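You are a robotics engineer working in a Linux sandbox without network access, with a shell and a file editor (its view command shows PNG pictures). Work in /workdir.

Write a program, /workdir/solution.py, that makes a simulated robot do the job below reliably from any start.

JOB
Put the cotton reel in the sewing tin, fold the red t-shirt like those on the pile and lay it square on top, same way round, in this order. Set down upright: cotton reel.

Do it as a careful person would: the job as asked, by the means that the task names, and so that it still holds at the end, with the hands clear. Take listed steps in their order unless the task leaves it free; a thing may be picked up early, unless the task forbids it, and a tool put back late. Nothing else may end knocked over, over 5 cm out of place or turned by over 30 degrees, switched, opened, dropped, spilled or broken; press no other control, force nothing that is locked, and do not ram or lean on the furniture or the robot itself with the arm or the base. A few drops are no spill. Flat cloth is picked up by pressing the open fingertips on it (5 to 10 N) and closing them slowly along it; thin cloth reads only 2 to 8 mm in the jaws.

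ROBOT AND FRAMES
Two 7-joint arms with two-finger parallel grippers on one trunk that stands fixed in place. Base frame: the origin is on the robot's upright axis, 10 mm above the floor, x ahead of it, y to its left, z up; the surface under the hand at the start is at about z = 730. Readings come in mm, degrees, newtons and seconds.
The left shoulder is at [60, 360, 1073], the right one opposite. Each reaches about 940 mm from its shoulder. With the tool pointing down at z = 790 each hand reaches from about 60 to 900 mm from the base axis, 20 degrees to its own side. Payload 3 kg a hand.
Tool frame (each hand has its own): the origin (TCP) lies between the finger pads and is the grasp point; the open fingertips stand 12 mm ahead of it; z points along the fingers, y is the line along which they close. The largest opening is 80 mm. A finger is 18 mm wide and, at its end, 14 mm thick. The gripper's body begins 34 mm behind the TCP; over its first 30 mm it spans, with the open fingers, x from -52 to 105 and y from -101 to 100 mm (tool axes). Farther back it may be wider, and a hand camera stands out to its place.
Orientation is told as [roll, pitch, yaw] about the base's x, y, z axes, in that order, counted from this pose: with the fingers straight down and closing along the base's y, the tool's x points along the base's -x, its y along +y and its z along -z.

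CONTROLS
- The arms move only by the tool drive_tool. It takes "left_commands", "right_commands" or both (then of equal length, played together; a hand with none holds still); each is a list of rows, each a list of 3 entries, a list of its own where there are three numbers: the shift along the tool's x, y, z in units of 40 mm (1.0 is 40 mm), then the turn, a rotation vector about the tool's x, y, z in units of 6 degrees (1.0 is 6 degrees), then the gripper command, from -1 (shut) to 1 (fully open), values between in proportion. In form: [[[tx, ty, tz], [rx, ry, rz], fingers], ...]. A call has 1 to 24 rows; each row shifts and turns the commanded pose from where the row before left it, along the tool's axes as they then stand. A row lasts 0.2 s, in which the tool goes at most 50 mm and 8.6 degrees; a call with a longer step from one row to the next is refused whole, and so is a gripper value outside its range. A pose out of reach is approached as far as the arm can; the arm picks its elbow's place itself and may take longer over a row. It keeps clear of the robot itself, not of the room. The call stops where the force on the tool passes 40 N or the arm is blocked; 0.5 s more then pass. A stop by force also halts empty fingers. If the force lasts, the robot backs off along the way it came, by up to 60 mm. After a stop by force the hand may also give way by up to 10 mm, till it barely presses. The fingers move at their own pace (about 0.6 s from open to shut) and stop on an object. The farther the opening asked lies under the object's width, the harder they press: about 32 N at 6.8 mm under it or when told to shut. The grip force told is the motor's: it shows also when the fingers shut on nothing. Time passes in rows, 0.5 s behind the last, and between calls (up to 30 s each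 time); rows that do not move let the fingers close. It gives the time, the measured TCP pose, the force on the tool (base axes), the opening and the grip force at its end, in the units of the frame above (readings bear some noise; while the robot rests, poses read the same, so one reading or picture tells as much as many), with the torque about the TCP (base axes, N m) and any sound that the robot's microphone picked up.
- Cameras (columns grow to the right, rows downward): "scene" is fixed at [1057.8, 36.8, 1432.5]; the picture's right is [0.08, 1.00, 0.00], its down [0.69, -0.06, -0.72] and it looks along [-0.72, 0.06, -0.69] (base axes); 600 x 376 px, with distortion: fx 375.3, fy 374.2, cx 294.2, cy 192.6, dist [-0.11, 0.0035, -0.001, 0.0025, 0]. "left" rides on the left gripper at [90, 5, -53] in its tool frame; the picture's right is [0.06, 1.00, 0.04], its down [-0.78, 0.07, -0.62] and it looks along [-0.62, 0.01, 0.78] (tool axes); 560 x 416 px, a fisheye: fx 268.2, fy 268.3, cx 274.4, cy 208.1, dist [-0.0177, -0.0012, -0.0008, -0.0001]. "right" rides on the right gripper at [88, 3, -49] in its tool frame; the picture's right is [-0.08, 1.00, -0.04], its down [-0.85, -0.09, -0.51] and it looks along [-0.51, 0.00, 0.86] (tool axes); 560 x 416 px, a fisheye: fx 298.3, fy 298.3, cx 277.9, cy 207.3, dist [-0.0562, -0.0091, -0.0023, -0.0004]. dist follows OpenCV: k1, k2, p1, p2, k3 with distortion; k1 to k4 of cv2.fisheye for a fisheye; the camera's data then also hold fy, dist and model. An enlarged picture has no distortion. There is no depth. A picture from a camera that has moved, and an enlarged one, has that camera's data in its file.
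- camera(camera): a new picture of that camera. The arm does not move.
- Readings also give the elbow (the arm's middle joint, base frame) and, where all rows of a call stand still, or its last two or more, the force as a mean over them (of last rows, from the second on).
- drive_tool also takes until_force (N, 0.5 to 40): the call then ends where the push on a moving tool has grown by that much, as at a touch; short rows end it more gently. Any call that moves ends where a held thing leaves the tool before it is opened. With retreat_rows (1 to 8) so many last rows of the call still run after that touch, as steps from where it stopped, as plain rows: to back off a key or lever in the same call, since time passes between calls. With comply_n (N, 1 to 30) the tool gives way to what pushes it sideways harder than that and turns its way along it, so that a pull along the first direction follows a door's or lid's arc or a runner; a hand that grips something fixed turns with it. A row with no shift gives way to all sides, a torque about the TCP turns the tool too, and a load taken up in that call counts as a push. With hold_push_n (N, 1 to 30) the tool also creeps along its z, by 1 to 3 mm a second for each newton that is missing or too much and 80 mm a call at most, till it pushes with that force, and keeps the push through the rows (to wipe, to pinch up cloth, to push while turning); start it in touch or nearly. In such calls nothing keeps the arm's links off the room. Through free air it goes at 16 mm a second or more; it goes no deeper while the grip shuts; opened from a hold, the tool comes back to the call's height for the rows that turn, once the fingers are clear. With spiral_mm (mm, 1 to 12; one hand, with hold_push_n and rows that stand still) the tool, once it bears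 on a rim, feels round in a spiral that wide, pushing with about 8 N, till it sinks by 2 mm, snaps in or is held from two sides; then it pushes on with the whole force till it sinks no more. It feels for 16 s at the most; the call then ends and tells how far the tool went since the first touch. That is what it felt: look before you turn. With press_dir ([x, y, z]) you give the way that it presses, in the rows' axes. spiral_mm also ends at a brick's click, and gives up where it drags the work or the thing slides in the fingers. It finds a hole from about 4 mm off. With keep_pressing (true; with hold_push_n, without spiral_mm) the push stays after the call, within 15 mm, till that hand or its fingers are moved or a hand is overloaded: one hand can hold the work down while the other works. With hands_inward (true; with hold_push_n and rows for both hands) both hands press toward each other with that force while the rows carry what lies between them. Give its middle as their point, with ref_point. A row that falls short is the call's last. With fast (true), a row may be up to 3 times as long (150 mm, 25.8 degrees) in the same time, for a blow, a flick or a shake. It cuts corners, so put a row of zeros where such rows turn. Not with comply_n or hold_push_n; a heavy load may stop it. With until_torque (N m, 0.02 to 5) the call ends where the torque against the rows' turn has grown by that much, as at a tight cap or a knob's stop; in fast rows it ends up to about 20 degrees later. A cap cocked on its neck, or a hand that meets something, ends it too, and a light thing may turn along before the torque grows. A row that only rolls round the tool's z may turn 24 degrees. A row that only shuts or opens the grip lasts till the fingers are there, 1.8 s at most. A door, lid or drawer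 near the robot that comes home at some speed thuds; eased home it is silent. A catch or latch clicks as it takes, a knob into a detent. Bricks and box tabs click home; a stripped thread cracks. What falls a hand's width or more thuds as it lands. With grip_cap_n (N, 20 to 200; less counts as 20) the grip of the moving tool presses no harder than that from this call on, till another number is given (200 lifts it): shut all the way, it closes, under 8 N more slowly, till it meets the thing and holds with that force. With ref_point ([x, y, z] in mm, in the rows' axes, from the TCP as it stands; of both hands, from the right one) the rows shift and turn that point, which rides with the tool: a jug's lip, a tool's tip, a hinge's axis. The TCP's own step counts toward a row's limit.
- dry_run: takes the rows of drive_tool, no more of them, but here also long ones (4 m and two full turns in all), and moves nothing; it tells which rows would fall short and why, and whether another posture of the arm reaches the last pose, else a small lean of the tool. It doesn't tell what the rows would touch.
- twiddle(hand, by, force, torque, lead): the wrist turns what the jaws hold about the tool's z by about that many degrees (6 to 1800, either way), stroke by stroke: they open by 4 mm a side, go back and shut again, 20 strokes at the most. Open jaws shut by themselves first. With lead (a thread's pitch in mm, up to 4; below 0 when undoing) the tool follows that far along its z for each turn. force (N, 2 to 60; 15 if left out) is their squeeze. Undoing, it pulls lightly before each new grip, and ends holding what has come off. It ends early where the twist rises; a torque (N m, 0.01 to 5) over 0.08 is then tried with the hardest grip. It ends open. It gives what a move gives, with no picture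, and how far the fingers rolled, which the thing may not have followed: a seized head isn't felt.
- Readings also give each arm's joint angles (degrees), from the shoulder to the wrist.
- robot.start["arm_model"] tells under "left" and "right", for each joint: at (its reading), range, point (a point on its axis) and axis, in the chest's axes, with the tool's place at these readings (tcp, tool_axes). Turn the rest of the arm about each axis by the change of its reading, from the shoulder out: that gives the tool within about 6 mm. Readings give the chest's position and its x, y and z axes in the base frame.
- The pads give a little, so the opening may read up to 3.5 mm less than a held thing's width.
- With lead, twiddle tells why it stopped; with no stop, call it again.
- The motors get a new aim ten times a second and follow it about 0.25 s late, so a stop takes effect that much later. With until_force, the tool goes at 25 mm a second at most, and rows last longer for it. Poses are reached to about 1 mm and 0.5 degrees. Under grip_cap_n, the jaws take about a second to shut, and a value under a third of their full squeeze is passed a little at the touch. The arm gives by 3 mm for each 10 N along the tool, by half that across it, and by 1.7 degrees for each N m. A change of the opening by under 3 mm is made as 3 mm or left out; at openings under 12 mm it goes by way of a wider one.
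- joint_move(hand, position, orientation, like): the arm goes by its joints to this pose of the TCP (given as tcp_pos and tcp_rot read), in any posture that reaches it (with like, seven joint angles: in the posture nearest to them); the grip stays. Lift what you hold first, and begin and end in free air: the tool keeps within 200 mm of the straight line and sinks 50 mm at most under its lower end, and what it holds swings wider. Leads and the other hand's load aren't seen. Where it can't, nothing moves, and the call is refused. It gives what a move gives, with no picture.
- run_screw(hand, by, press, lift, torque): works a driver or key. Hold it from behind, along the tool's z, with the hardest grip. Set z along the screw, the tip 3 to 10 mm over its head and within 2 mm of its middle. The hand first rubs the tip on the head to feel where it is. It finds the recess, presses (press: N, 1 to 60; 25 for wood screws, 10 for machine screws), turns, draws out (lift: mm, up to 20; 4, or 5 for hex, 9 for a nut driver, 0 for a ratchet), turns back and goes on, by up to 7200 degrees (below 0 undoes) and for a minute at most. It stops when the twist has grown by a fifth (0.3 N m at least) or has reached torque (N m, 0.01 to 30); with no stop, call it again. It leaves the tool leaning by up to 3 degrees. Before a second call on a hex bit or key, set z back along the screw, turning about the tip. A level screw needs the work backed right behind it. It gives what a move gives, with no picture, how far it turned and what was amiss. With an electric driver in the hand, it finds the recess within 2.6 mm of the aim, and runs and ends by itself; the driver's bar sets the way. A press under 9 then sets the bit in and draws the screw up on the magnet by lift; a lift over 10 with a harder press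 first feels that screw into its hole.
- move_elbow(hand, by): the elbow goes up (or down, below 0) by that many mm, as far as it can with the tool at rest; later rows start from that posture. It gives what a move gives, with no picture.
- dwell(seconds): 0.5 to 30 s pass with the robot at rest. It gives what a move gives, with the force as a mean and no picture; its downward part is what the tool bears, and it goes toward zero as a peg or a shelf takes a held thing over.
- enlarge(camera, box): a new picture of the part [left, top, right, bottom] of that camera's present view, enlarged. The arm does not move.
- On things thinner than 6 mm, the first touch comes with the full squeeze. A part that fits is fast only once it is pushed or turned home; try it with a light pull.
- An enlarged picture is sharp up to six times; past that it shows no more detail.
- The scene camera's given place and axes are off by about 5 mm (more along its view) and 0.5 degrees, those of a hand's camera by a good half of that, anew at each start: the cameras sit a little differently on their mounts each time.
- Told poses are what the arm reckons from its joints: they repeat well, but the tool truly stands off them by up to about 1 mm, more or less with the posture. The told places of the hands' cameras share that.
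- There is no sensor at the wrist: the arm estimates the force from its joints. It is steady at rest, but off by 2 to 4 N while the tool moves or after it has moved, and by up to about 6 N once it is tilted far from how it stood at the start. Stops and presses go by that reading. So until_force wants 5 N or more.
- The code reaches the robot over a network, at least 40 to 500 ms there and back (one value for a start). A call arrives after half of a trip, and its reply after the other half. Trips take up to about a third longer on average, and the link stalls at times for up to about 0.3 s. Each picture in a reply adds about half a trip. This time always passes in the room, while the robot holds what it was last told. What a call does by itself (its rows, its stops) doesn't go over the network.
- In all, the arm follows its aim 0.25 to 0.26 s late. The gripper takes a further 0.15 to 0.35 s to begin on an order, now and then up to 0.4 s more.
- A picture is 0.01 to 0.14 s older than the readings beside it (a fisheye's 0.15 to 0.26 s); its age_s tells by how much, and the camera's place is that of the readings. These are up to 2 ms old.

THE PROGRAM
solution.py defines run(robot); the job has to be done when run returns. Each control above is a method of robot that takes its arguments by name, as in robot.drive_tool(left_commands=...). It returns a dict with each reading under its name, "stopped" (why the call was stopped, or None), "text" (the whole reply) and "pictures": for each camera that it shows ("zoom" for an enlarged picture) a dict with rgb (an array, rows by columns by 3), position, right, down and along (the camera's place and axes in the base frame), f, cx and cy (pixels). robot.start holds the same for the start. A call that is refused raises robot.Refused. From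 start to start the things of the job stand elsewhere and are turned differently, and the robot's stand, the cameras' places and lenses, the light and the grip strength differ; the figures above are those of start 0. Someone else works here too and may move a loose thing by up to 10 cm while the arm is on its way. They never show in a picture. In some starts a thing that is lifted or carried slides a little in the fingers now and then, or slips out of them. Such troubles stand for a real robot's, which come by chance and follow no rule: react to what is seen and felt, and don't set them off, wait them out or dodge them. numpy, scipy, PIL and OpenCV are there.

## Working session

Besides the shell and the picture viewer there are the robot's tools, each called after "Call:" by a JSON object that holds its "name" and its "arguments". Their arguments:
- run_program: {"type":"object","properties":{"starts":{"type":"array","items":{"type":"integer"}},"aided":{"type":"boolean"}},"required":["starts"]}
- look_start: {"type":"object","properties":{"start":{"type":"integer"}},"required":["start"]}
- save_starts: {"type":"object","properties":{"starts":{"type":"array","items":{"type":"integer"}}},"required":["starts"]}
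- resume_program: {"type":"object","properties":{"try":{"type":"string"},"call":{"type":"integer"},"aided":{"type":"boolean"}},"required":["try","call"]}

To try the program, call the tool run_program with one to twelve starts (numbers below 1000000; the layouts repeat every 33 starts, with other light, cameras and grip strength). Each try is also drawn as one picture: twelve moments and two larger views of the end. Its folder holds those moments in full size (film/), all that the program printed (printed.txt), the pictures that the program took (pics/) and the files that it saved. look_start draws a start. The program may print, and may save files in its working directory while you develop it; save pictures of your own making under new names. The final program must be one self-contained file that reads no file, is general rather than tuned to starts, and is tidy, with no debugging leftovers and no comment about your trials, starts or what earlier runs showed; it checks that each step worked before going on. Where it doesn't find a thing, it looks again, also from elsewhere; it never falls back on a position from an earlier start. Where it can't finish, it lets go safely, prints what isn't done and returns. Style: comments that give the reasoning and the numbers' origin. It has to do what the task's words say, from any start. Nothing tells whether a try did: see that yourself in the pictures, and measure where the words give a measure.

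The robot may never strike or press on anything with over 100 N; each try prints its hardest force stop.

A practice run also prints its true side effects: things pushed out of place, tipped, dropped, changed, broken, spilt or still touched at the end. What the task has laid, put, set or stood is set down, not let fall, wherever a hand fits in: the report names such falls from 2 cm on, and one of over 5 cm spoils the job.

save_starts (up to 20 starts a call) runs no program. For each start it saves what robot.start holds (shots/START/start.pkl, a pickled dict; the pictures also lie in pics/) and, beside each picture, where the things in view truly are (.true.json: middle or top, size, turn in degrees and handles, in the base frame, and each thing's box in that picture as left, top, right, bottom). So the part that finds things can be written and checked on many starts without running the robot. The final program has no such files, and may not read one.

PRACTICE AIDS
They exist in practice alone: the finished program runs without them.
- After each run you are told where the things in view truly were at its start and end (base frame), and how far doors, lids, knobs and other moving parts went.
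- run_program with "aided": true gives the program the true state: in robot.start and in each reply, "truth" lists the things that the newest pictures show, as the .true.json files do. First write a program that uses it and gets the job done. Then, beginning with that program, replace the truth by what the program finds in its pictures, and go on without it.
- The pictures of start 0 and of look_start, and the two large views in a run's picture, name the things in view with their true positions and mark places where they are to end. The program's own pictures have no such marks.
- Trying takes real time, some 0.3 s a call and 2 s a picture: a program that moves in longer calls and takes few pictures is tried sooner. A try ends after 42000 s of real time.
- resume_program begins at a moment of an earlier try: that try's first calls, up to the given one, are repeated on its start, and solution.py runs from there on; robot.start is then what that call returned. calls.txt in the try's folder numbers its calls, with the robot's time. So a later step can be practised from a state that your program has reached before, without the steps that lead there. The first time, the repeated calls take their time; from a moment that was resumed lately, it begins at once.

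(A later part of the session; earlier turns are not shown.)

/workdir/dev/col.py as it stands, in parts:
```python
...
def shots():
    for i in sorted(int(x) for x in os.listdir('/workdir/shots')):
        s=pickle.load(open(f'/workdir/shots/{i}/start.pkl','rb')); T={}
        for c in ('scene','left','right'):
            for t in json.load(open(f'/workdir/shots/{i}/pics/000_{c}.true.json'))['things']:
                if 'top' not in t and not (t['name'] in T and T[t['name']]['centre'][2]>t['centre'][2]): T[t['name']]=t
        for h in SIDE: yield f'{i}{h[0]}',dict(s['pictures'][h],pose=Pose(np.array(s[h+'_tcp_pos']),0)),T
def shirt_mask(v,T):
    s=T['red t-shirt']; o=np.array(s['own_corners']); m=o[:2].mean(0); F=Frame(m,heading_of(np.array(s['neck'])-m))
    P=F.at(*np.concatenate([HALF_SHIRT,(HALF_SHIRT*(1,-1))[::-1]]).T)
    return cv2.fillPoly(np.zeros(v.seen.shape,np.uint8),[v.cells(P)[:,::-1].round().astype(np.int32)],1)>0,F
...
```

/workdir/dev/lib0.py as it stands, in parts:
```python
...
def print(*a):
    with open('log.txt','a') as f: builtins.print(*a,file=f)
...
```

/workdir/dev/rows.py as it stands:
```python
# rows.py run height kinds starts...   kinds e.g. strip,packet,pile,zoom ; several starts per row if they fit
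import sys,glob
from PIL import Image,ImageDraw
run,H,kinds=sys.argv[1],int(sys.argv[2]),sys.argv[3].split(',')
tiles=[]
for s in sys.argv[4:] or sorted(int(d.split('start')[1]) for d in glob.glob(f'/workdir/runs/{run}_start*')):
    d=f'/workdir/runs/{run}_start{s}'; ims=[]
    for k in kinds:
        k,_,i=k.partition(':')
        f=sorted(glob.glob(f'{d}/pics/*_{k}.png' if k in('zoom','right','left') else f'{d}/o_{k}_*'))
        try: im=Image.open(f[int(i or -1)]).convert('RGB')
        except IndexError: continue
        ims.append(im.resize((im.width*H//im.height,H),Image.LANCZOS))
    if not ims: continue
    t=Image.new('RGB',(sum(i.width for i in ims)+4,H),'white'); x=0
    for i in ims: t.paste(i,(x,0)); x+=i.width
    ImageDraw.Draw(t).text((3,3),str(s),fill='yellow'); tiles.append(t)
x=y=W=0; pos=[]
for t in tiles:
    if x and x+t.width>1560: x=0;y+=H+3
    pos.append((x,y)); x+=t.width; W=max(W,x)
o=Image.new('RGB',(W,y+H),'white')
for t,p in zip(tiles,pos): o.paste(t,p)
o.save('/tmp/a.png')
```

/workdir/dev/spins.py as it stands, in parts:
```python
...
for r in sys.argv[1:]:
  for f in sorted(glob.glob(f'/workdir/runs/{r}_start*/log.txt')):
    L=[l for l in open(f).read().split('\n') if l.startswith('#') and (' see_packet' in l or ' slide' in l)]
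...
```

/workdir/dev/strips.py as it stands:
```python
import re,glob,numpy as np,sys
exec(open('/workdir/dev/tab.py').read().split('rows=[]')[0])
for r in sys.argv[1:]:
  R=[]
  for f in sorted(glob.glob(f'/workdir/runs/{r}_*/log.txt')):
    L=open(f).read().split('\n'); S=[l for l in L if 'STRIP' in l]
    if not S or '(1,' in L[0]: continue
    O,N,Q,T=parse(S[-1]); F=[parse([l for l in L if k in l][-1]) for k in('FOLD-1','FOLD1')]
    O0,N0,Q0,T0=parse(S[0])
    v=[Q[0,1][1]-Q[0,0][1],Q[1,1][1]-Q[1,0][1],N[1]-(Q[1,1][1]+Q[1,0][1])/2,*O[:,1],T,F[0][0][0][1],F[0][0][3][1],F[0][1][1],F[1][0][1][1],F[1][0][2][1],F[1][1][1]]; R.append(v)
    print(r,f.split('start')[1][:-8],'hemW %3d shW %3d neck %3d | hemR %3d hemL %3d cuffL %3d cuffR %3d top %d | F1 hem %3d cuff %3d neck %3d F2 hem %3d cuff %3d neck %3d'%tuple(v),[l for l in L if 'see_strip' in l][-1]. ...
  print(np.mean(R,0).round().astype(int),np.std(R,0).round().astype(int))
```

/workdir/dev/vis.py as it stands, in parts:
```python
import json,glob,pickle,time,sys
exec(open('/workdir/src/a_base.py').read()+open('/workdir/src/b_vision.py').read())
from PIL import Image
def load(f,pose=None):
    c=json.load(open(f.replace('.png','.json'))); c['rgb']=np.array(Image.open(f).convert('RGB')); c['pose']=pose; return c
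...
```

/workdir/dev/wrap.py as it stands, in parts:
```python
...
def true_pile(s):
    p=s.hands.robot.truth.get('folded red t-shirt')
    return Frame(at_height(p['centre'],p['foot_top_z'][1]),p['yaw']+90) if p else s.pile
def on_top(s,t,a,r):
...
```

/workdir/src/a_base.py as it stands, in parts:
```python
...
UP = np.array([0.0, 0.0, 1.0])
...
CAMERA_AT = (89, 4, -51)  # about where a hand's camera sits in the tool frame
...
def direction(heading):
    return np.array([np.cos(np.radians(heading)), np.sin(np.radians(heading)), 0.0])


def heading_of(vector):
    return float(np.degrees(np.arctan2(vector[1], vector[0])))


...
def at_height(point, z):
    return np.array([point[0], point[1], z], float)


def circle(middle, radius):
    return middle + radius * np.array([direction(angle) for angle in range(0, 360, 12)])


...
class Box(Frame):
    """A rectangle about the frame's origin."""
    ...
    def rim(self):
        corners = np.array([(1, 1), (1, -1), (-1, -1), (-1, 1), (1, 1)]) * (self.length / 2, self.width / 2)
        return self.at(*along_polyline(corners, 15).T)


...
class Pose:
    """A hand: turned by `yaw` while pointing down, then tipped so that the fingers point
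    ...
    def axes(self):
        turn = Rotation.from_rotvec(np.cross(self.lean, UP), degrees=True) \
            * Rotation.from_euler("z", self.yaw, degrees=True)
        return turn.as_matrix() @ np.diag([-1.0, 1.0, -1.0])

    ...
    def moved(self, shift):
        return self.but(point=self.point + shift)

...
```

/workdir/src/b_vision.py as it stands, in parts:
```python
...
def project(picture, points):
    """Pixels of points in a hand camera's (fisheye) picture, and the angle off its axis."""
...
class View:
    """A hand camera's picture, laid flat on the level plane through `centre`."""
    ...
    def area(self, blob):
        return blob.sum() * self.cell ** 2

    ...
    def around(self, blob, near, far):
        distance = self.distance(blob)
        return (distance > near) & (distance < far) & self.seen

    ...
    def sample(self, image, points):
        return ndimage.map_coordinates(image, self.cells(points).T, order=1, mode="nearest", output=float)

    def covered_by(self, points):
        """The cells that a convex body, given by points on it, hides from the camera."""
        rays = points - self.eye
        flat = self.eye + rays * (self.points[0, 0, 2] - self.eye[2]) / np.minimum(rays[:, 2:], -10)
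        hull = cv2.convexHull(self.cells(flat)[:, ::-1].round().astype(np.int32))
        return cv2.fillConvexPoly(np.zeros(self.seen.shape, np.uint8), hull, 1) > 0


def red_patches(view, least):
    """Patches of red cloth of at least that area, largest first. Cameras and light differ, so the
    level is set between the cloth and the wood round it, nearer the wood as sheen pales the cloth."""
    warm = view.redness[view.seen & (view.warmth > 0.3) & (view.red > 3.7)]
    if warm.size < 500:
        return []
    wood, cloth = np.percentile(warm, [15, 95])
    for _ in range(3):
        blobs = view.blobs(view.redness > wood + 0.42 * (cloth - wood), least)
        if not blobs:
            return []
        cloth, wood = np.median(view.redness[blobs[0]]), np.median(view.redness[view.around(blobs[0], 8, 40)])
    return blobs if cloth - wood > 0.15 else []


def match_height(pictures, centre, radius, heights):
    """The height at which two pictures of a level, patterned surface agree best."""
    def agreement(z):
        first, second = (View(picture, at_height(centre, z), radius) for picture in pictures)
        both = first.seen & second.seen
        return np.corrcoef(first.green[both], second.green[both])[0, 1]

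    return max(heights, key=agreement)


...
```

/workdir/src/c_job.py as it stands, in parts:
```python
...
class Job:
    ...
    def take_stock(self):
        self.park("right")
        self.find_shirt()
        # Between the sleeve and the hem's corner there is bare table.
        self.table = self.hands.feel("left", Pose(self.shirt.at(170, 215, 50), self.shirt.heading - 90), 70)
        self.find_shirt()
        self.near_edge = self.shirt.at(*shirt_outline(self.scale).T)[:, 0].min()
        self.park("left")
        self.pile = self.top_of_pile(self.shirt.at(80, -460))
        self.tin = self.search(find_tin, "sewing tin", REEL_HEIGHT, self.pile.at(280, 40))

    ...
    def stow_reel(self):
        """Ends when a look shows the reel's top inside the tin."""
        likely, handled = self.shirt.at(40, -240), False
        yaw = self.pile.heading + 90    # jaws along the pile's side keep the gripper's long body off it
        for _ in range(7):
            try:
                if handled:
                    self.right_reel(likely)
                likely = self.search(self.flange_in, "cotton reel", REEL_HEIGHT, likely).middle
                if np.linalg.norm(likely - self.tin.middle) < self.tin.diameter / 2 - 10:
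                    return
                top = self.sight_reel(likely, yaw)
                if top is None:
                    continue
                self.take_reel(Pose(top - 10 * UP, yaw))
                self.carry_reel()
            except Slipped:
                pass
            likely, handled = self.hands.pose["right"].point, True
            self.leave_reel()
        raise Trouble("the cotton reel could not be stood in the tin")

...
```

```bash
cd /workdir && cat > dev/seg.py <<'E'
exec(open('/workdir/dev/col.py').read().split("if __name__")[0])
def pose_of(p):
    # approximate tool pose from the camera's axes, using the start picture of the same run (tool upright there)
    return None
def runpic(f,opening=80):
    d=os.path.dirname(f); h='left' if 'left' in os.path.basename(f) else 'right'; c0=json.load(open(f'{d}/000_{h}.json')); p=load(f)
    M=lambda c:np.array([c['right'],c['down'],c['along']]).T
    Rm=M(p)@M(c0).T; turn=Rotation.from_matrix(Rm); fingers=turn.apply(-UP)
    lean=np.degrees(np.arccos(min(1.0,-fingers[2])))*direction(heading_of(fingers)); yaw=(Rotation.from_rotvec(np.cross(UP,lean),degrees=True)*turn).as_rotvec(degrees=True)[2]
    q=Pose(np.array(p['position']),yaw,opening,lean); p['pose']=q.moved(-q.axes()@CAMERA_AT); return p
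def rgb_of(v): return np.clip(np.exp(np.stack([v.red,v.green,v.blue],-1))-4,0,255).astype('uint8')
def overlay(v,blobs):
    im=np.ascontiguousarray(rgb_of(v)); im[~v.seen]//=3
    for k,b in enumerate(blobs): cv2.drawContours(im,cv2.findContours(b.astype('uint8'),0,1)[0],-1,(0,255,0) if k==0 else (0,200,255),max(1,im.shape[0]//250))
    return im
if __name__=='__main__':
    T=[]
    for f,z in [('runs/041_start195/pics/006_left.png',735),('runs/035_start102/pics/105_left.png',752)]:
        p=runpic(f); v=View(p,at_height(p['position'],z),500,2.6)
        T+=[overlay(v,red_patches(v,15000)),cv2.applyColorMap(np.clip(v.redness*255,0,255).astype('uint8'),cv2.COLORMAP_JET)[...,::-1]]
    Image.fromarray(np.concatenate(T,1)).save('/tmp/a.png')
E
python3 dev/seg.py
```

```text
(no output)
```

View /tmp/a.png

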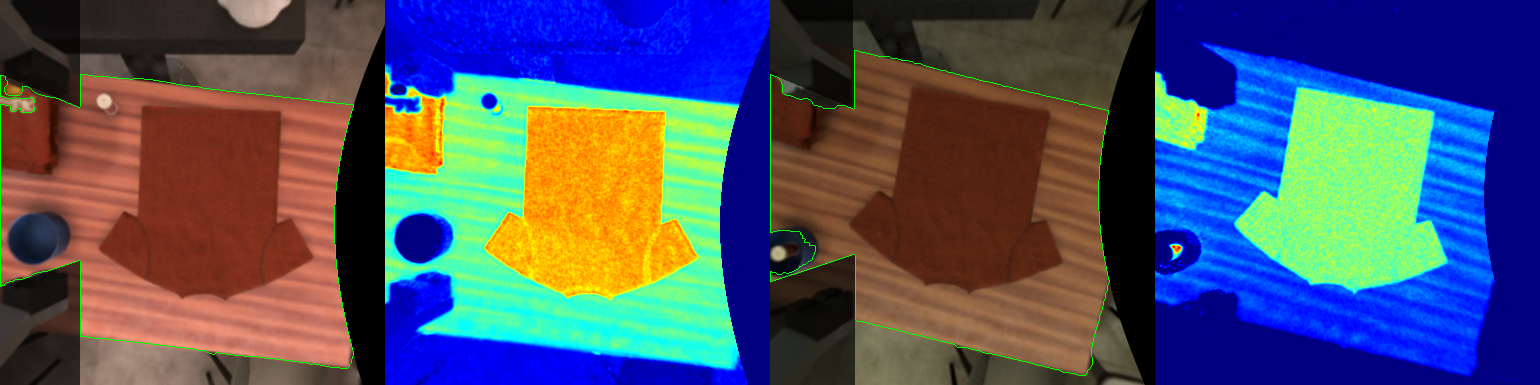

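```bash
cd /workdir && python3 - <<'E'
import sys; sys.path.insert(0,'/workdir/dev'); from ed import *
f='/workdir/src/b_vision.py'
s=open(f).read(); old=s[s.index('def red_patches'):s.index('def match_height')]; open('/workdir/dev/old_red.py','w').write(old.replace('red_patches','old_red'))
fn(f,'red_patches','''def red_patches(view, least):
    """Patches of red cloth of at least that area, largest first. Cameras and light differ, so the
    level starts a little under the reddest part, and is then set between the cloth and the wood
    round it, nearer the wood as sheen pales the cloth."""
    warm = view.redness[view.seen & (view.warmth > 0.3) & (view.red > 3.7)]
    if warm.size < 500:
        return []
    level = 0.72 * np.percentile(warm, 95)
    for _ in range(4):
        blobs = view.blobs(view.redness > level, least)
        ring = view.around(blobs[0], 8, 40) if blobs else None
        if not np.any(ring):
            return []
        cloth, wood = np.median(view.redness[blobs[0]]), np.median(view.redness[ring])
        level = wood + 0.42 * (cloth - wood)
    return blobs if cloth - wood > 0.15 else []
''')
E
cat > dev/seg2.py <<'E'
exec(open('/workdir/dev/seg.py').read().split("if __name__=='__main__':\n    T")[0]); exec(open('/workdir/dev/old_red.py').read())
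import warnings; warnings.simplefilter('ignore')
def items():
    for n,p,T in shots(): yield n,View(p,at_height(p['position'],T['red t-shirt']['centre'][2]),420,4),15000
    for d in sorted(sum([glob.glob(f'/workdir/runs/{r}_start*') for r in sys.argv[2:]],[])):
        for f in sorted(glob.glob(d+'/pics/*[tt].png'))[2:]:
            p=runpic(f); h=p['position'][2]-742
            if h<200: p=runpic(f,42); yield f[14:].replace('_start',' ').replace('pics/','')[:-7],View(p,at_height(p['pose'].point,742),110,2),1500
            else: yield f[14:].replace('_start',' ').replace('pics/','')[:-7],View(p,at_height(p['position'],742),.9*h,4),1500 if 'left' in f else 25000
out=[];n=0
for k,(name,v,least) in enumerate(items()):
    a,b=old_red(v,least),red_patches(v,least); n+=1
    if not a and not b: continue
    iou=(a[0]&b[0]).sum()/(a[0]|b[0]).sum() if a and b else 0
    if iou<float(sys.argv[1]):
        t=np.concatenate([cv2.resize(overlay(v,x),(150,150),interpolation=cv2.INTER_AREA) for x in (a,b)],1); cv2.putText(t,name,(2,12),0,.4,(255,255,0)); out.append(t)
print(n,len(out)); out=out[:50]; out+=[out[0]*0]*(-len(out)%5)
Image.fromarray(np.concatenate([np.concatenate(out[i:i+5],1) for i in range(0,len(out),5)])).save('/tmp/a.png')
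E
time python3 dev/seg2.py 0.95 032 035 041
```

```text
1554 37
real	0m30.176s
user	0m25.935s
sys	0m2.058s
```

View /tmp/a.png

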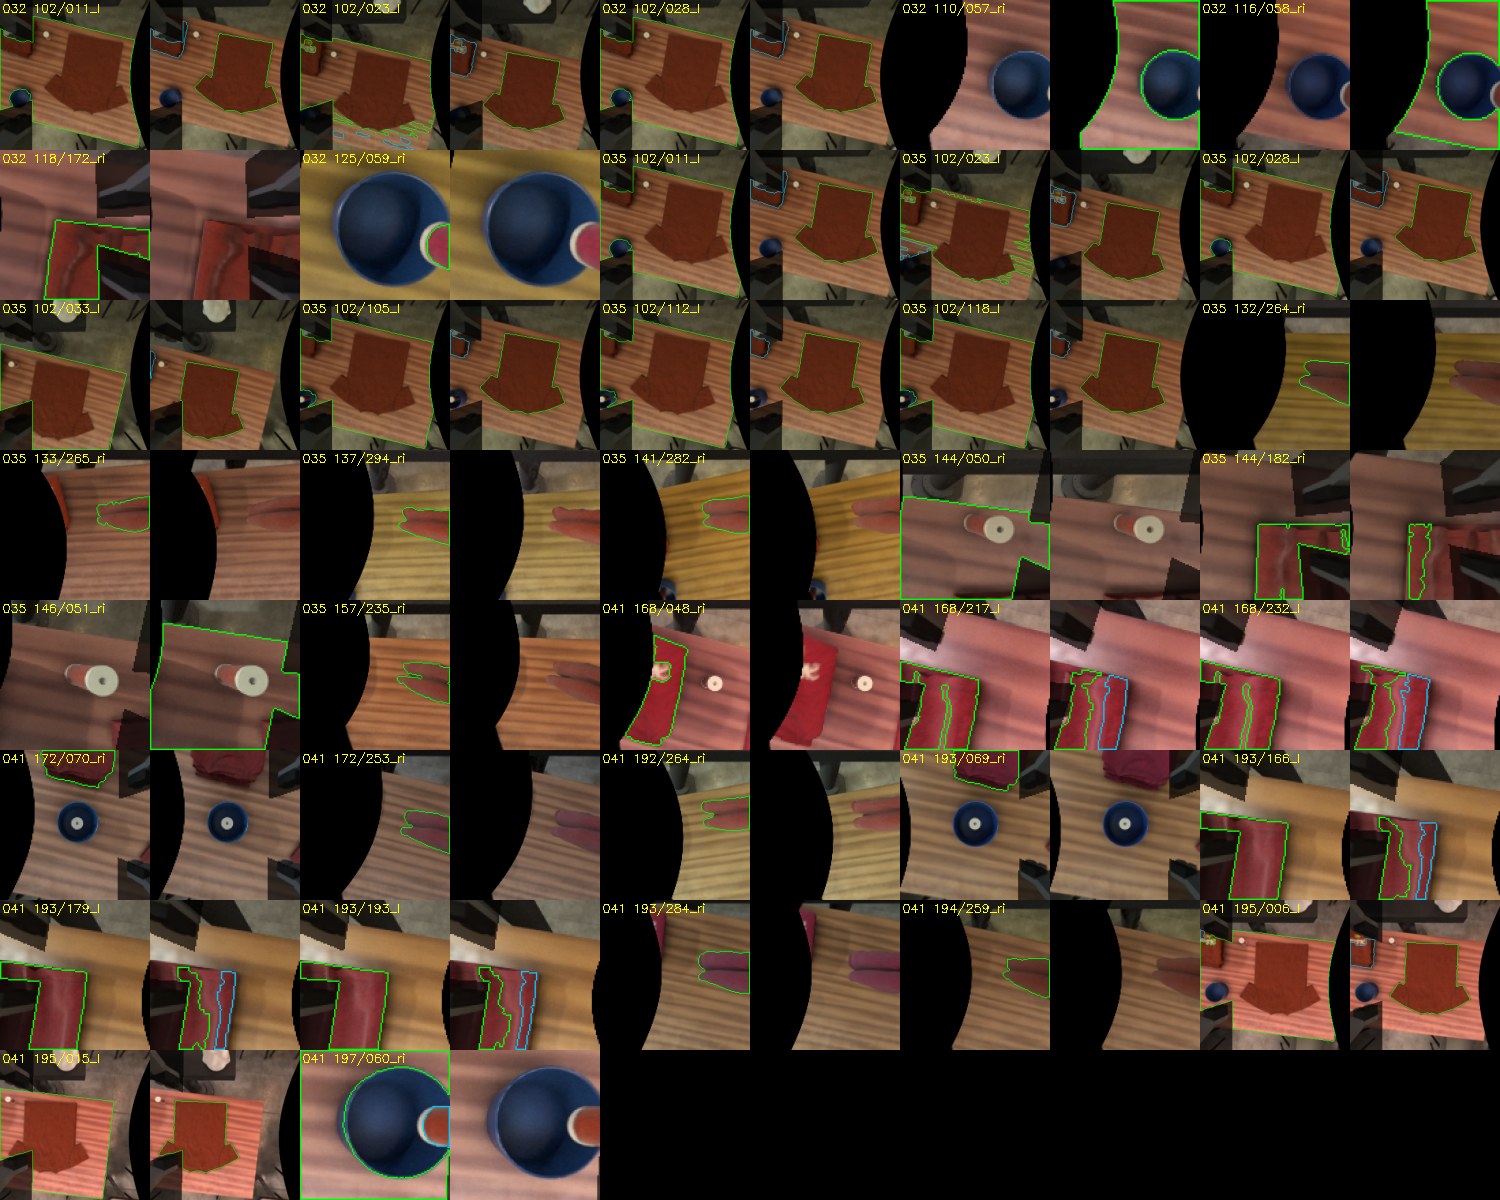

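```bash
cd /workdir && python3 - <<'E'
import sys; sys.path.insert(0,'/workdir/dev'); from ed import *
f='/workdir/src/b_vision.py'
fn(f,'red_patches','''def red_patches(view, least):
    """Patches of red cloth of at least that area, largest first. Cameras and light differ, so the
    level starts a little under the reddest part, and is then set between the cloth and the wood
    round it, nearer the wood as sheen pales the cloth."""
    warm = view.seen & (view.warmth > 0.2) & (view.red > 3.7)
    if warm.sum() < 500:
        return []
    level = 0.72 * np.percentile(view.redness[warm], 95)
    for far in (80, 60, 40):
        blobs = view.blobs(view.redness > level, least / 3)
        if not blobs:
            return []
        ring = view.around(np.any(blobs, axis=0), 8, far) & warm
        if not ring.any():
            return []
        cloth, wood = np.median(view.redness[blobs[0]]), np.median(view.redness[ring])
        level = wood + 0.42 * (cloth - wood)
    return view.blobs(view.redness > level, least) if cloth - wood > 0.15 else []
''')
E
time python3 dev/seg2.py 0.95 031 032 035 041
```

```text
1843 36
real	0m37.103s
user	0m33.273s
sys	0m3.101s
```

View /tmp/a.png

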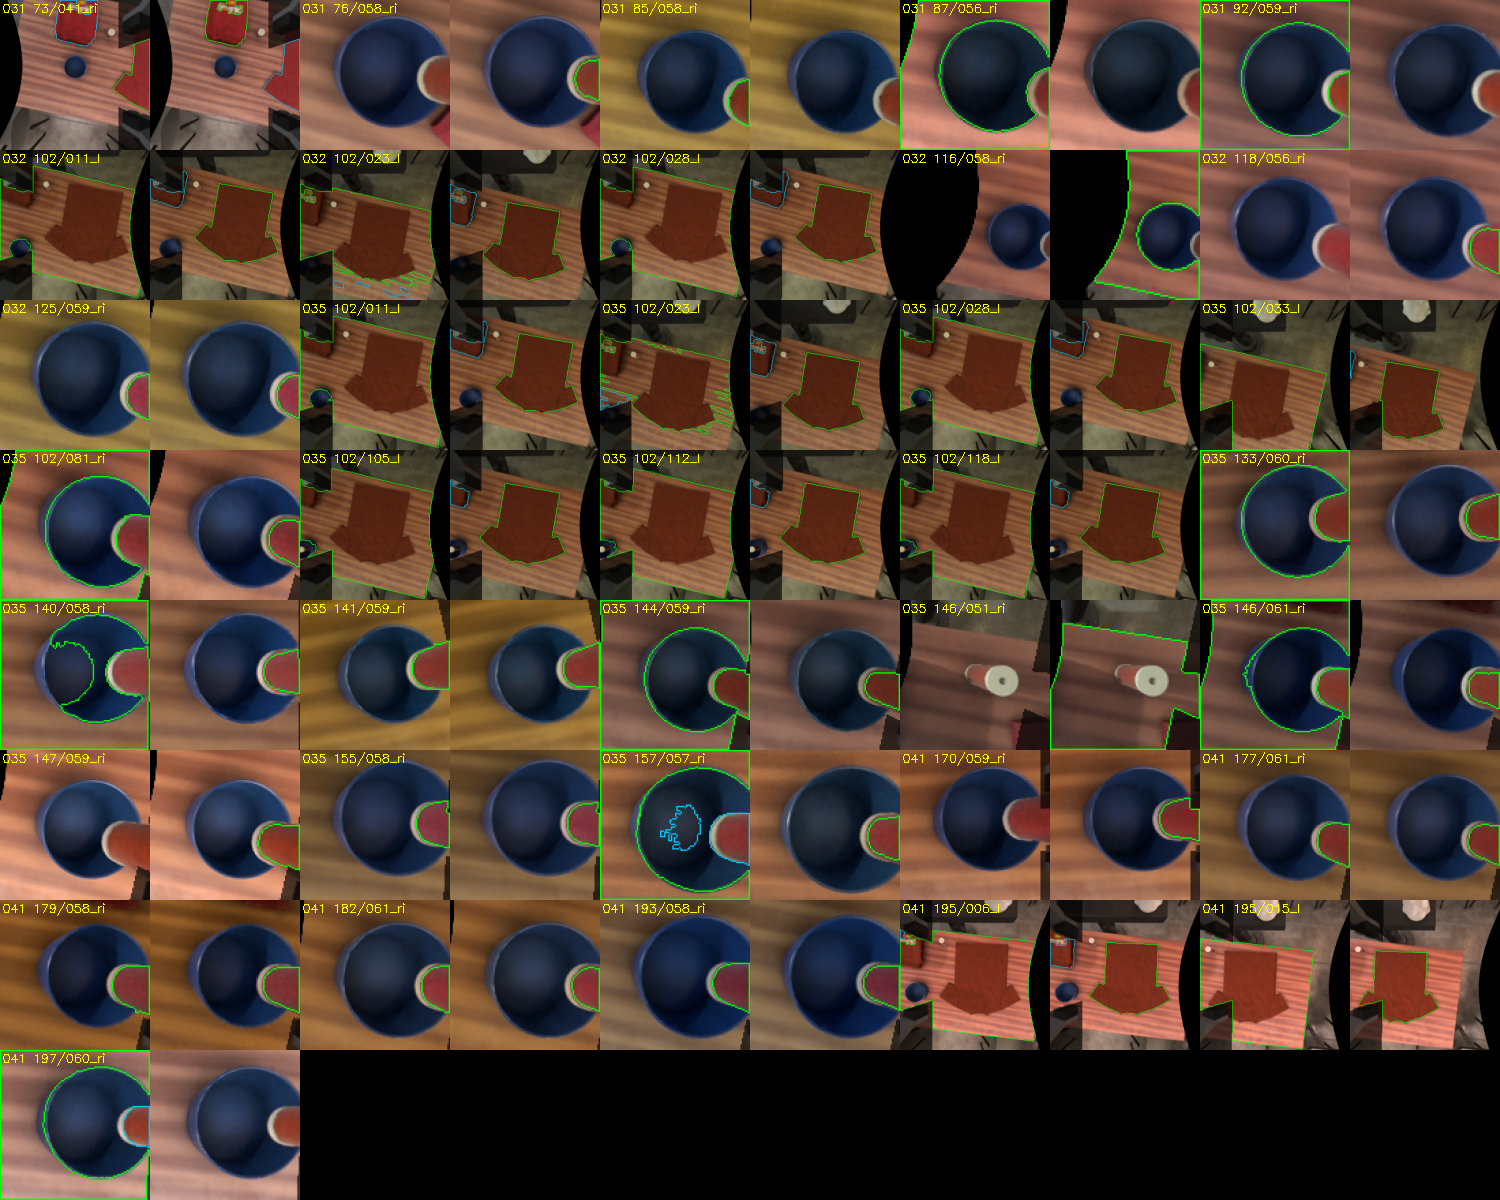

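```bash
cd /workdir && cat > dev/seg3.py <<'E'
exec(open('/workdir/dev/seg.py').read().split("if __name__=='__main__':\n    T")[0])
out=[];N=dict(tin=0,reel=0,shirt=0)
def add(v,b,name): t=cv2.resize(overlay(v,b),(170,170),interpolation=cv2.INTER_AREA); cv2.putText(t,name,(2,12),0,.4,(255,255,0)); out.append(t)
def vis(v,P,r): return v.sample(v.seen.astype(float),circle(P,r)).min()>.9 and project(v.picture,P)[2]<0.85
for n,p,T in shots():
    for k,name,find,r in(('tin','sewing tin',find_tin,75),('reel','cotton reel',find_flange,30)):
        if name not in T: continue
        t=T[name]; P=at_height(t['centre'],t['foot_top_z'][1]); v=View(p,P,200,1.7)
        if not vis(v,P,r) or np.linalg.norm((P-v.eye)[:2])>1.0*(v.eye[2]-P[2]): continue
        if 'folded red t-shirt' in T and k=='reel':
            q=T['folded red t-shirt']; v.seen&=~v.covered_by(Box(np.array(q['centre']),q['yaw']+90,229,205).rim())
        d=find(v); N[k]+=1
        if not d or np.linalg.norm(d.middle-P)>(18 if k=='tin' else 6): add(v,[d.blob] if d else [],n+k)
    if int(n[:-1])%33 in(4,11,17,21,22,24): continue
    v=View(p,np.array(T['red t-shirt']['centre']),420,3); M,F=shirt_mask(v,T); M&=v.seen
    if v.area(M)<60000: continue
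    b=red_patches(v,15000); N['shirt']+=1
    if not b or max((x&M).sum()/(x|M).sum() for x in b)<.92: add(v,b,n)
print(N,len(out)); out=out[:36]; out+=[out[0]*0]*(-len(out)%9)
Image.fromarray(np.concatenate([np.concatenate(out[i:i+9],1) for i in range(0,len(out),9)])).save('/tmp/a.png')
E
python3 dev/seg3.py; sed -i "s/F=\[parse(\[l for l in L if k in l\]\[-1\])/F=[parse((S+[l for l in L if k in l])[-1])/" dev/strips.py; python3 dev/strips.py 032 035 041; grep -v " own" runs/041_start197/log.txt | sed -n 8,30p | cut -c1-150
```

```text
{'tin': 71, 'reel': 39, 'shirt': 164} 19
032 105 hemW 190 shW 215 neck   3 | hemR -22 hemL  18 cuffL -42 cuffR  41 top 23 | F1 hem -22 cuff  41 neck   5 F2 hem  18 cuff -42 neck   5 483x213 2
032 106 hemW 180 shW 211 neck   0 | hemR -14 hemL  22 cuffL -19 cuffR  18 top 33 | F1 hem -14 cuff  18 neck   4 F2 hem  22 cuff -19 neck   4 480x213 1
032 109 hemW 182 shW 193 neck  -5 | hemR -10 hemL  22 cuffL -40 cuffR  25 top 21 | F1 hem -10 cuff  25 neck  -8 F2 hem  22 cuff -40 neck  -8 479x209 1
032 110 hemW 184 shW 208 neck   2 | hemR -21 hemL  21 cuffL -31 cuffR  40 top 29 | F1 hem -21 cuff  40 neck   1 F2 hem  21 cuff -31 neck   1 483x211 1
032 112 hemW 190 shW 186 neck  -2 | hemR -28 hemL  23 cuffL -37 cuffR  48 top 29 | F1 hem -28 cuff  48 neck  -4 F2 hem  23 cuff -37 neck  -4 484x206 2
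032 115 hemW 185 shW 214 neck   4 | hemR -28 hemL  19 cuffL -35 cuffR  50 top 23 | F1 hem -28 cuff  50 neck   7 F2 hem  19 cuff -35 neck   7 482x207 2
032 116 hemW 181 shW 205 neck   2 | hemR -20 hemL  19 cuffL -26 cuffR  40 top 32 | F1 hem -20 cuff  40 neck   4 F2 hem  19 cuff -26 neck   4 478x203 1
032 117 hemW 189 shW 203 neck  -8 | hemR -23 hemL  21 cuffL -36 cuffR  37 top 24 | F1 hem -23 cuff  37 neck -16 F2 hem  21 cuff -36 neck -16 471x208 2
032 118 hemW 180 shW 210 neck  -9 | hemR -17 hemL  21 cuffL -39 cuffR  48 top 20 | F1 hem -17 cuff  48 neck -10 F2 hem  21 cuff -39 neck -10 475x206 2
032 119 hemW 175 shW 211 neck   0 | hemR -19 hemL  17 cuffL -35 cuffR  44 top 23 | F1 hem -19 cuff  44 neck   3 F2 hem  17 cuff -35 neck   3 464x207 3
032 125 hemW 187 shW 193 neck  -9 | hemR -20 hemL  25 cuffL -33 cuffR  44 top 35 | F1 hem -20 cuff  44 neck  -8 F2 hem  25 cuff -33 neck  -8 487x211 2
[184 204  -2 -20  21 -34  40  27 -20  40  -2  21 -34  -2] [5 9 5 5 2 6 9 5 5 9 7 2 6 7]
035 133 hemW 188 shW 192 neck   0 | hemR -31 hemL  20 cuffL -50 cuffR  63 top 20 | F1 hem -30 cuff  77 neck  17 F2 hem  24 cuff -82 neck -42 485x205 2
035 137 hemW 191 shW 188 neck  -7 | hemR -24 hemL  23 cuffL -36 cuffR  33 top 27 | F1 hem  -1 cuff  66 neck  25 F2 hem  28 cuff -64 neck -45 477x203 3
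035 140 hemW 189 shW 188 neck -17 | hemR -30 hemL  18 cuffL -45 cuffR  46 top 28 | F1 hem -23 cuff  86 neck  24 F2 hem  29 cuff -68 neck -50 484x202 1
035 144 hemW 183 shW 193 neck  -9 | hemR -21 hemL  16 cuffL -50 cuffR  53 top 30 | F1 hem   3 cuff  75 neck  -4 F2 hem  31 cuff -68 neck -47 483x202 3
035 146 hemW 171 shW 196 neck  -6 | hemR  -5 hemL  19 cuffL -40 cuffR  26 top 22 | F1 hem  -5 cuff  57 neck  31 F2 hem  29 cuff -73 neck -45 481x205 2
035 157 hemW 186 shW 190 neck  -9 | hemR -30 hemL  17 cuffL -53 cuffR  52 top 21 | F1 hem -17 cuff  67 neck   7 F2 hem  28 cuff -73 neck -41 480x197 1
[185 191  -8 -24  19 -46  46  25 -12  71  17  28 -71 -45] [ 7  3  5  9  2  6 13  4 12  9 12  2  6  3]
041 168 hemW 185 shW 190 neck -11 | hemR -23 hemL  19 cuffL -50 cuffR  54 top 30 | F1 hem -26 cuff  85 neck  20 F2 hem  29 cuff -78 neck -54 482x201 4
041 170 hemW 181 shW 191 neck  -8 | hemR -20 hemL  17 cuffL -34 cuffR  42 top 29 | F1 hem  -3 cuff  68 neck  19 F2 hem  27 cuff -55 neck -37 481x200 2
041 172 hemW 179 shW 179 neck  -3 | hemR -21 hemL  15 cuffL -38 cuffR  42 top 36 | F1 hem -17 cuff  63 neck  23 F2 hem  24 cuff -67 neck -38 487x198 1
041 177 hemW 182 shW 180 neck  -5 | hemR -28 hemL  14 cuffL -52 cuffR  36 top 30 | F1 hem -28 cuff  76 neck  38 F2 hem  25 cuff -63 neck -22 482x198 1
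041 179 hemW 174 shW 206 neck  -9 | hemR -13 hemL  17 cuffL -49 cuffR  50 top 22 | F1 hem -15 cuff  53 neck  -9 F2 hem  22 cuff -79 neck -50 480x207 2
041 182 hemW 190 shW 207 neck -11 | hemR -19 hemL  27 cuffL -32 cuffR  56 top 24 | F1 hem -15 cuff  67 neck  -4 F2 hem  39 cuff -59 neck -52 483x210 1
041 192 hemW 178 shW 180 neck  -5 | hemR -15 hemL  18 cuffL -43 cuffR  48 top 33 | F1 hem -16 cuff  74 neck  21 F2 hem  35 cuff -61 neck -33 481x196 2
041 193 hemW 183 shW 162 neck  -4 | hemR -26 hemL  21 cuffL -37 cuffR  42 top 34 | F1 hem  -8 cuff  61 neck   7 F2 hem  30 cuff -65 neck -39 476x193 3
041 194 hemW 182 shW 172 neck  -9 | hemR -30 hemL  19 cuffL -41 cuffR  40 top 32 | F1 hem -26 cuff  67 neck  16 F2 hem  27 cuff -68 neck -43 486x202 1
041 196 hemW 184 shW 184 neck   7 | hemR -25 hemL  17 cuffL -52 cuffR  65 top 30 | F1 hem -26 cuff  69 neck   7 F2 hem  20 cuff -64 neck -13 490x201 2
041 197 hemW 190 shW 198 neck -17 | hemR -26 hemL  21 cuffL -49 cuffR  67 top 16 | F1 hem -17 cuff  78 neck -14 F2 hem  37 cuff -63 neck -51 494x206 2
[183 186  -7 -22  19 -43  49  29 -18  69  11  29 -66 -39] [ 5 13  6  5  3  7 10  6  8  8 15  6  7 12]
#51-55 t98 see_lying_reel None None [[688.0, -247.0, 759.0], -12.0, 0]
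#30-59 t103 stow_reel
#59-66 t117 see_shirt [-1, 1] [334. 144. 732.] -0.8
#66-71 t128 slide [-12.  85.   0.]
#71-76 t136 see_shirt [-1, 1] [326. 221. 732.] 0.6
#79-83 t151 close_on r w2.8 g24 z15
#87-91 t168 close_on l w2.5 g29 z14
#94-100 t188 see_shirt [1] [324. 216. 732.] 1.1
#100-105 t195 see_shirt [1] [324. 215. 732.] 1.1
#105-111 t212 slide [ -0. -85.   0.]
#111-117 t226 see_shirt [1] [325. 132. 732.] 1.2
#120-124 t247 close_on r w2.5 g22 z15
#128-132 t262 close_on l w2.5 g29 z14
#135-141 t281 see_shirt [] [322. 149. 732.] -5.6
#141-146 t288 see_strip [569. 134. 736.] h-3.6 495x206
#146-152 t303 slide [ 15. -44.   0.]
#152-157 t314 see_strip [585.  91. 736.] h-3.4 494x206
#163-167 t334 close_on l w4.0 g28 z16 r w4.5 g29 z16
#174-180 t358 see_packet [674.  79. 732.] h-178.9 250x213
#182-192 t378 top_of_pile [ 390. -323.  790.] h-2.5 229x206 rel [0. 0.] -2 -1.5
#192-198 t389 see_packet [674.  79. 732.] h-179.0 251x212
#198-203 t403 slide [-77. -33.   0.] 105.0
#203-208 t411 see_packet [606.  51. 732.] h-76.0 250x212
```

View /tmp/a.png

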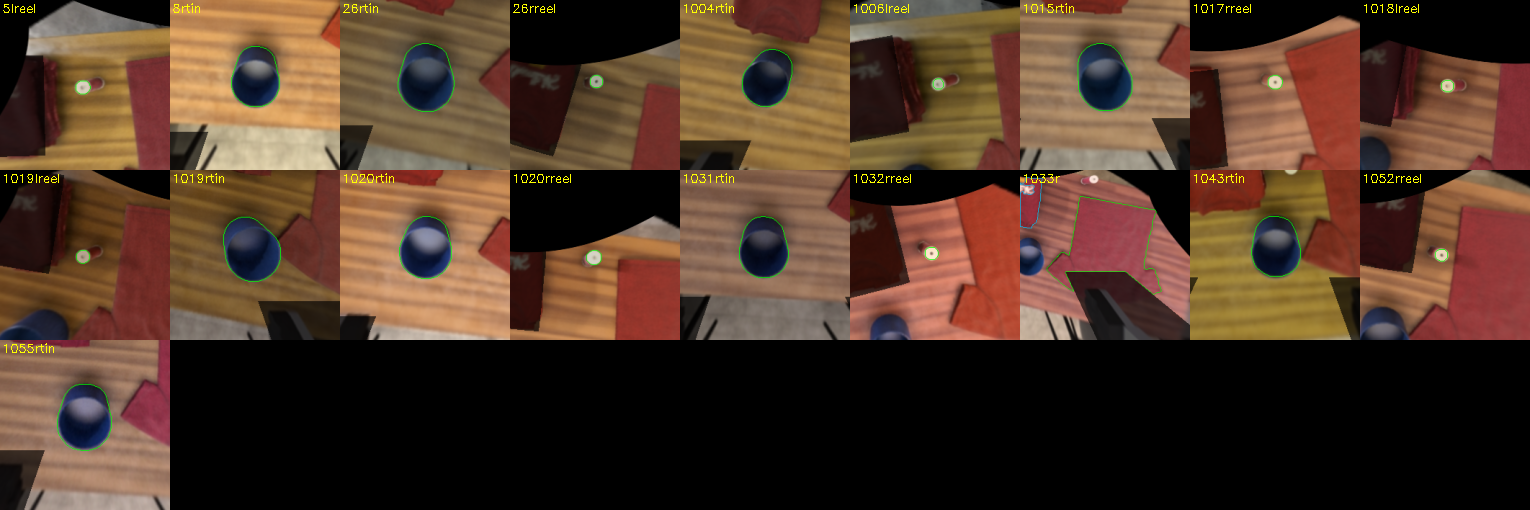

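```bash
cd /workdir && ex(){ awk '/def fold_arc/,/# -- the half fold/' $1; grep -E '^(FOLD_ROOM|TAPER|CUFF_BITE|VARY)' $1; awk '/def side_pinches/,/def bring_side/' $1;  awk '/def let_go/,/def set_down/' $1; }; diff <(ex runs/032_start105/solution.py) <(ex src/c_job.py); head -1 runs/032_start105/log.txt; python3 dev/rows.py 032 300 strip; cp /tmp/a.png /tmp/b.png; python3 dev/rows.py 041 300 shirt1:0 197 193 172 196; python3 -c "
from PIL import Image
a,b=Image.open('/tmp/b.png'),Image.open('/tmp/a.png'); a=a.crop((0,0,a.width,300)); o=Image.new('RGB',(max(a.width,b.width),a.height+b.height)); o.paste(a); o.paste(b,(0,a.height)); o.save('/tmp/a.png')"
```

```text
10,11c10,11
<             across = (np.cos(np.pi * share) + 1 - 2 * share) / 2
<             rise = 0.85 * (np.sin(np.pi * share) + 1 - abs(1 - 2 * share)) / 2
---
>             across = ARC[0] * np.cos(np.pi * share) + (1 - ARC[0]) * (1 - 2 * share)
>             rise = ARC[1] * (ARC[0] * np.sin(np.pi * share) + (1 - ARC[0]) * (1 - abs(1 - 2 * share)))
30,31c30,31
< FOLD_ROOM = 10      # a side fold is round, and so ends about that far inside its line
< TAPER = 20          # deeper flaps at the hem stay shut while the packet hangs, and hidden under the chest
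---
> FOLD_ROOM = 5       # a side fold is round, and so ends about that far inside its line
> TAPER = 15          # deeper flaps at the hem stay shut while the packet hangs, and hidden under the chest
33,34d32
< VARY={}
< VARY=dict(END_LEAN=[-22,-10],END_HEIGHT=[42])
P END_LEAN=-22 END_HEIGHT=42
```

View /tmp/a.png

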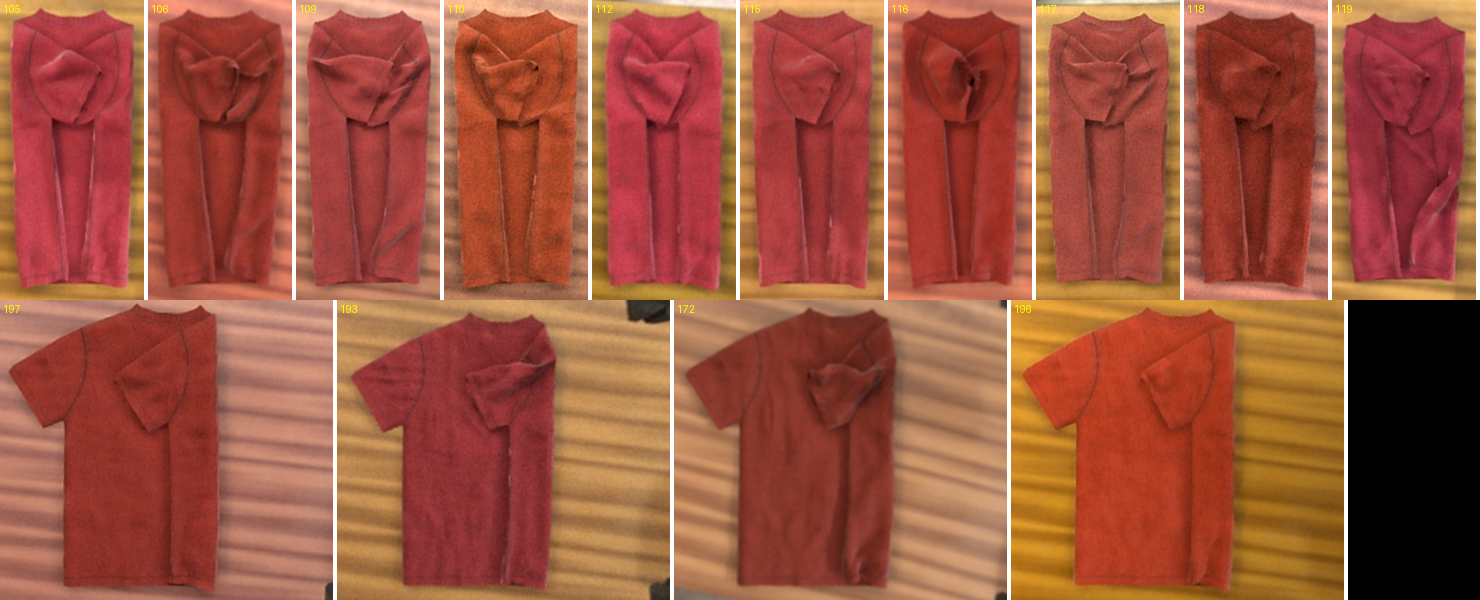

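```bash
cd /workdir; grep -n "0.72" src/b_vision.py; cat dev/coll.py dev/fk.py; sed -n '166,174p' runs/041_start168/calls.txt | cut -c1-250; grep -v " own" runs/041_start168/log.txt | grep -E "see_strip|slide"; grep -v " own" runs/041_start193/log.txt | grep -E "see_strip|slide|close_on"
```

```text
91:    level = 0.72 * np.percentile(view.redness[warm], 95)
import sys; sys.path.insert(0,'/workdir/dev')
import numpy as np
from fk import fk,M,C
from scipy.optimize import least_squares
from scipy.spatial.transform import Rotation as R
DH=[(0,0,0),(0,0,-90),(0,316,90),(82.5,0,90),(-82.5,384,-90),(0,0,90),(88,0,90)]
SP={1:[(0,-80,0,55),(0,-30,0,60),(0,0,-120,60),(0,0,-170,60)],
2:[(0,0,30,55),(0,0,80,55),(0,-120,0,55),(0,-170,0,55)],
3:[(0,0,-60,50),(0,0,-100,60),(80,60,0,52),(80,20,0,52)],
4:[(0,0,20,52),(0,0,60,52),(-80,95,0,55),(-80,60,0,52)],
5:[(0,30,0,50),(0,82,0,50),(0,0,-220,55),(0,30,-190,50),(0,52,-170,45),(0,70,-130,38),(0,80,-90,36),(0,85,-50,38)],
6:[(0,0,9,50),(88,35,0,45),(88,0,0,45),(88,-15,0,45)],
7:[(0,0,70,45)]}
HAND=[(0,y,z,30) for y in(-72,-36,0,36,72) for z in(-62,-85)]+[(89,4,-55,20),(65,0,-75,15)]
def spheres(h,j):
    s=-1 if h=='left' else 1
    q=[s*j[0],j[1],s*j[2],-j[3],s*j[4],180-j[5],0]
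    p=np.array([60,-360.*s,1073]); A=np.eye(3); out=[]
    for i,((a,d,al),t) in enumerate(zip(DH,q)):
        p=p+A[:,0]*a; A=A@R.from_euler('XZ',[al,t],degrees=True).as_matrix(); p=p+A[:,2]*d
        out+=[[*(p+A@x[:3]),x[3],i+1] for x in SP[i+1]]
    P,T=fk(h,j); assert np.linalg.norm(p+207*A[:,2]-P[-1])<8,(p+207*A[:,2],P[-1])
    out+=[[*(P[-1]+np.array(x[:3])@T),x[3],8+(x[0]>0)] for x in HAND]
    return np.array(out)
def gap(a,b):
    L,Rr=spheres('left',a),spheres('right',b)
    D=np.linalg.norm(L[:,None,:3]-Rr[:,:3],axis=2)-L[:,None,3]-Rr[:,3]; i,j=np.unravel_index(D.argmin(),D.shape)
    return D.min(),int(L[i,4]),int(Rr[j,4])
def ik(h,pose,j3=0):
    s=1 if h=='left' else -1; o=pose.point-[60,360*s,0]; hd=-s*np.degrees(np.arctan2(o[1],o[0]))
    def f(v):
        P,T=fk(h,[v[0],v[1],j3,*v[2:]]); return np.r_[P[-1]-pose.point,100*(T.T-pose.axes()).ravel()]
    v=least_squares(f,[hd,40,100,0,40,hd+pose.yaw*s],max_nfev=12).x
    return np.array([v[0],v[1],j3,*v[2:]])
if __name__=='__main__':
    import re,glob
    np.set_printoptions(suppress=True,precision=0,linewidth=200)
    for f in sorted(glob.glob('/workdir/runs/%s*/log.txt'%sys.argv[1])):
        for l in open(f):
            if 'row 1:' in l and 'meet the other' in l:
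                J=[np.array(x.replace('.',' ').replace(',',' ').split(),float) for x in re.findall(r'\[([^\]]*)\]',l)]
                if len(J)==2 and len(J[0])==7: print(f[14:-8],l.split()[0],'%.0f %d %d'%gap(*J),fk('left',J[0])[0][-1],fk('right',J[1])[0][-1])
import pickle,numpy as np
from scipy.spatial.transform import Rotation as R
S=pickle.load(open('/workdir/shots/0/start.pkl','rb')); M=S['arm_model']; C=np.array(S['chest position'])
def fk(h,q):
    m=M[h]; J=[dict(point=p,axis=a,at=t) for p,a,t in zip(m['point'],m['axis'],m['at'])]
    P=[np.array(j['point'],float) for j in J]+[np.array(m['tcp'],float)]; A=[np.array(j['axis'],float) for j in J]; T=np.array(m['tool_axes'],float)
    for i,j in enumerate(J):
        r=R.from_rotvec(A[i]*(q[i]-j['at']),degrees=True)
        for k in range(i+1,8): P[k]=P[i]+r.apply(P[k]-P[i])
        for k in range(i+1,7): A[k]=r.apply(A[k])
        T=r.apply(T)
    return np.array(P)+C,T
def dense(P): return np.concatenate([np.linspace(a,b,20) for a,b in zip(P,P[1:])])
if __name__=='__main__':
    import re,glob
    np.set_printoptions(suppress=True,precision=0,linewidth=200)
    print(M['left'].keys())
    for f in sorted(glob.glob('/workdir/runs/031*/log.txt')):
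        for l in open(f):
            if 'row 1:' in l and 'meet' in l:
                a,b=[np.array(x.replace('.',' ').split(),float) for x in re.findall(r'\[([^\]]*)\]',l)]
                (L,TL),(Rr,TR)=fk('left',a),fk('right',b); dl,dr=dense(L),dense(Rr)
                D=np.linalg.norm(dl[:,None]-dr,axis=2); i,j=np.unravel_index(D.argmin(),D.shape)
                print(f[-15:-8],'L',L[-1],'R',Rr[-1],'d %.0f'%D.min(),'seg %.2f %.2f'%(i/20,j/20),dl[i],dr[j])
166 302.2 s dwell
167 302.2 s camera
168 306.1 s drive_tool
169 307.2 s dwell
170 307.4 s camera
171 312.1 s drive_tool
172 313.7 s drive_tool
173 314.6 s drive_tool
174 315.6 s drive_tool
#115-121 t211 slide [  -0. -225.    0.]
#151-156 t276 see_strip [666.  70. 754.] h-11.6 483x199
#156-162 t290 slide [ 0. 95.  0.]
#162-167 t302 see_strip [668. 162. 754.] h-11.9 482x200
#174-179 t325 see_strip [669. 162. 754.] h-11.9 482x200
#186-192 t348 see_strip [669. 162. 754.] h-11.9 482x201
#68-70 t116 close_on r w3.5 g31 z14
#74-76 t129 close_on l w2.6 g31 z14
#90-96 t170 slide [-12. -95.   0.]
#105-109 t198 close_on r w2.9 g28 z16
#113-117 t211 close_on l w2.6 g31 z14
#127-132 t238 see_strip [583. 124. 747.] h-10.4 476x193
#139-144 t260 see_strip [583. 123. 747.] h-10.4 476x193
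#151-156 t282 see_strip [583. 123. 747.] h-10.4 476x193
#162-166 t302 close_on l w3.8 g24 z16 r w3.8 g31 z16
#198-203 t366 slide [-55. -22.   0.] 105.0
#208-213 t386 slide [0. 0. 0.] 105.0
#218-223 t401 slide [-11. -22.   0.] 0.0
#234-238 t431 close_on l w7.2 g6 z20 r w6.7 g16 z19
#264-269 t486 slide [ 3. 15.  0.]
#271-276 t494 slide [0. 0. 0.] 10
```

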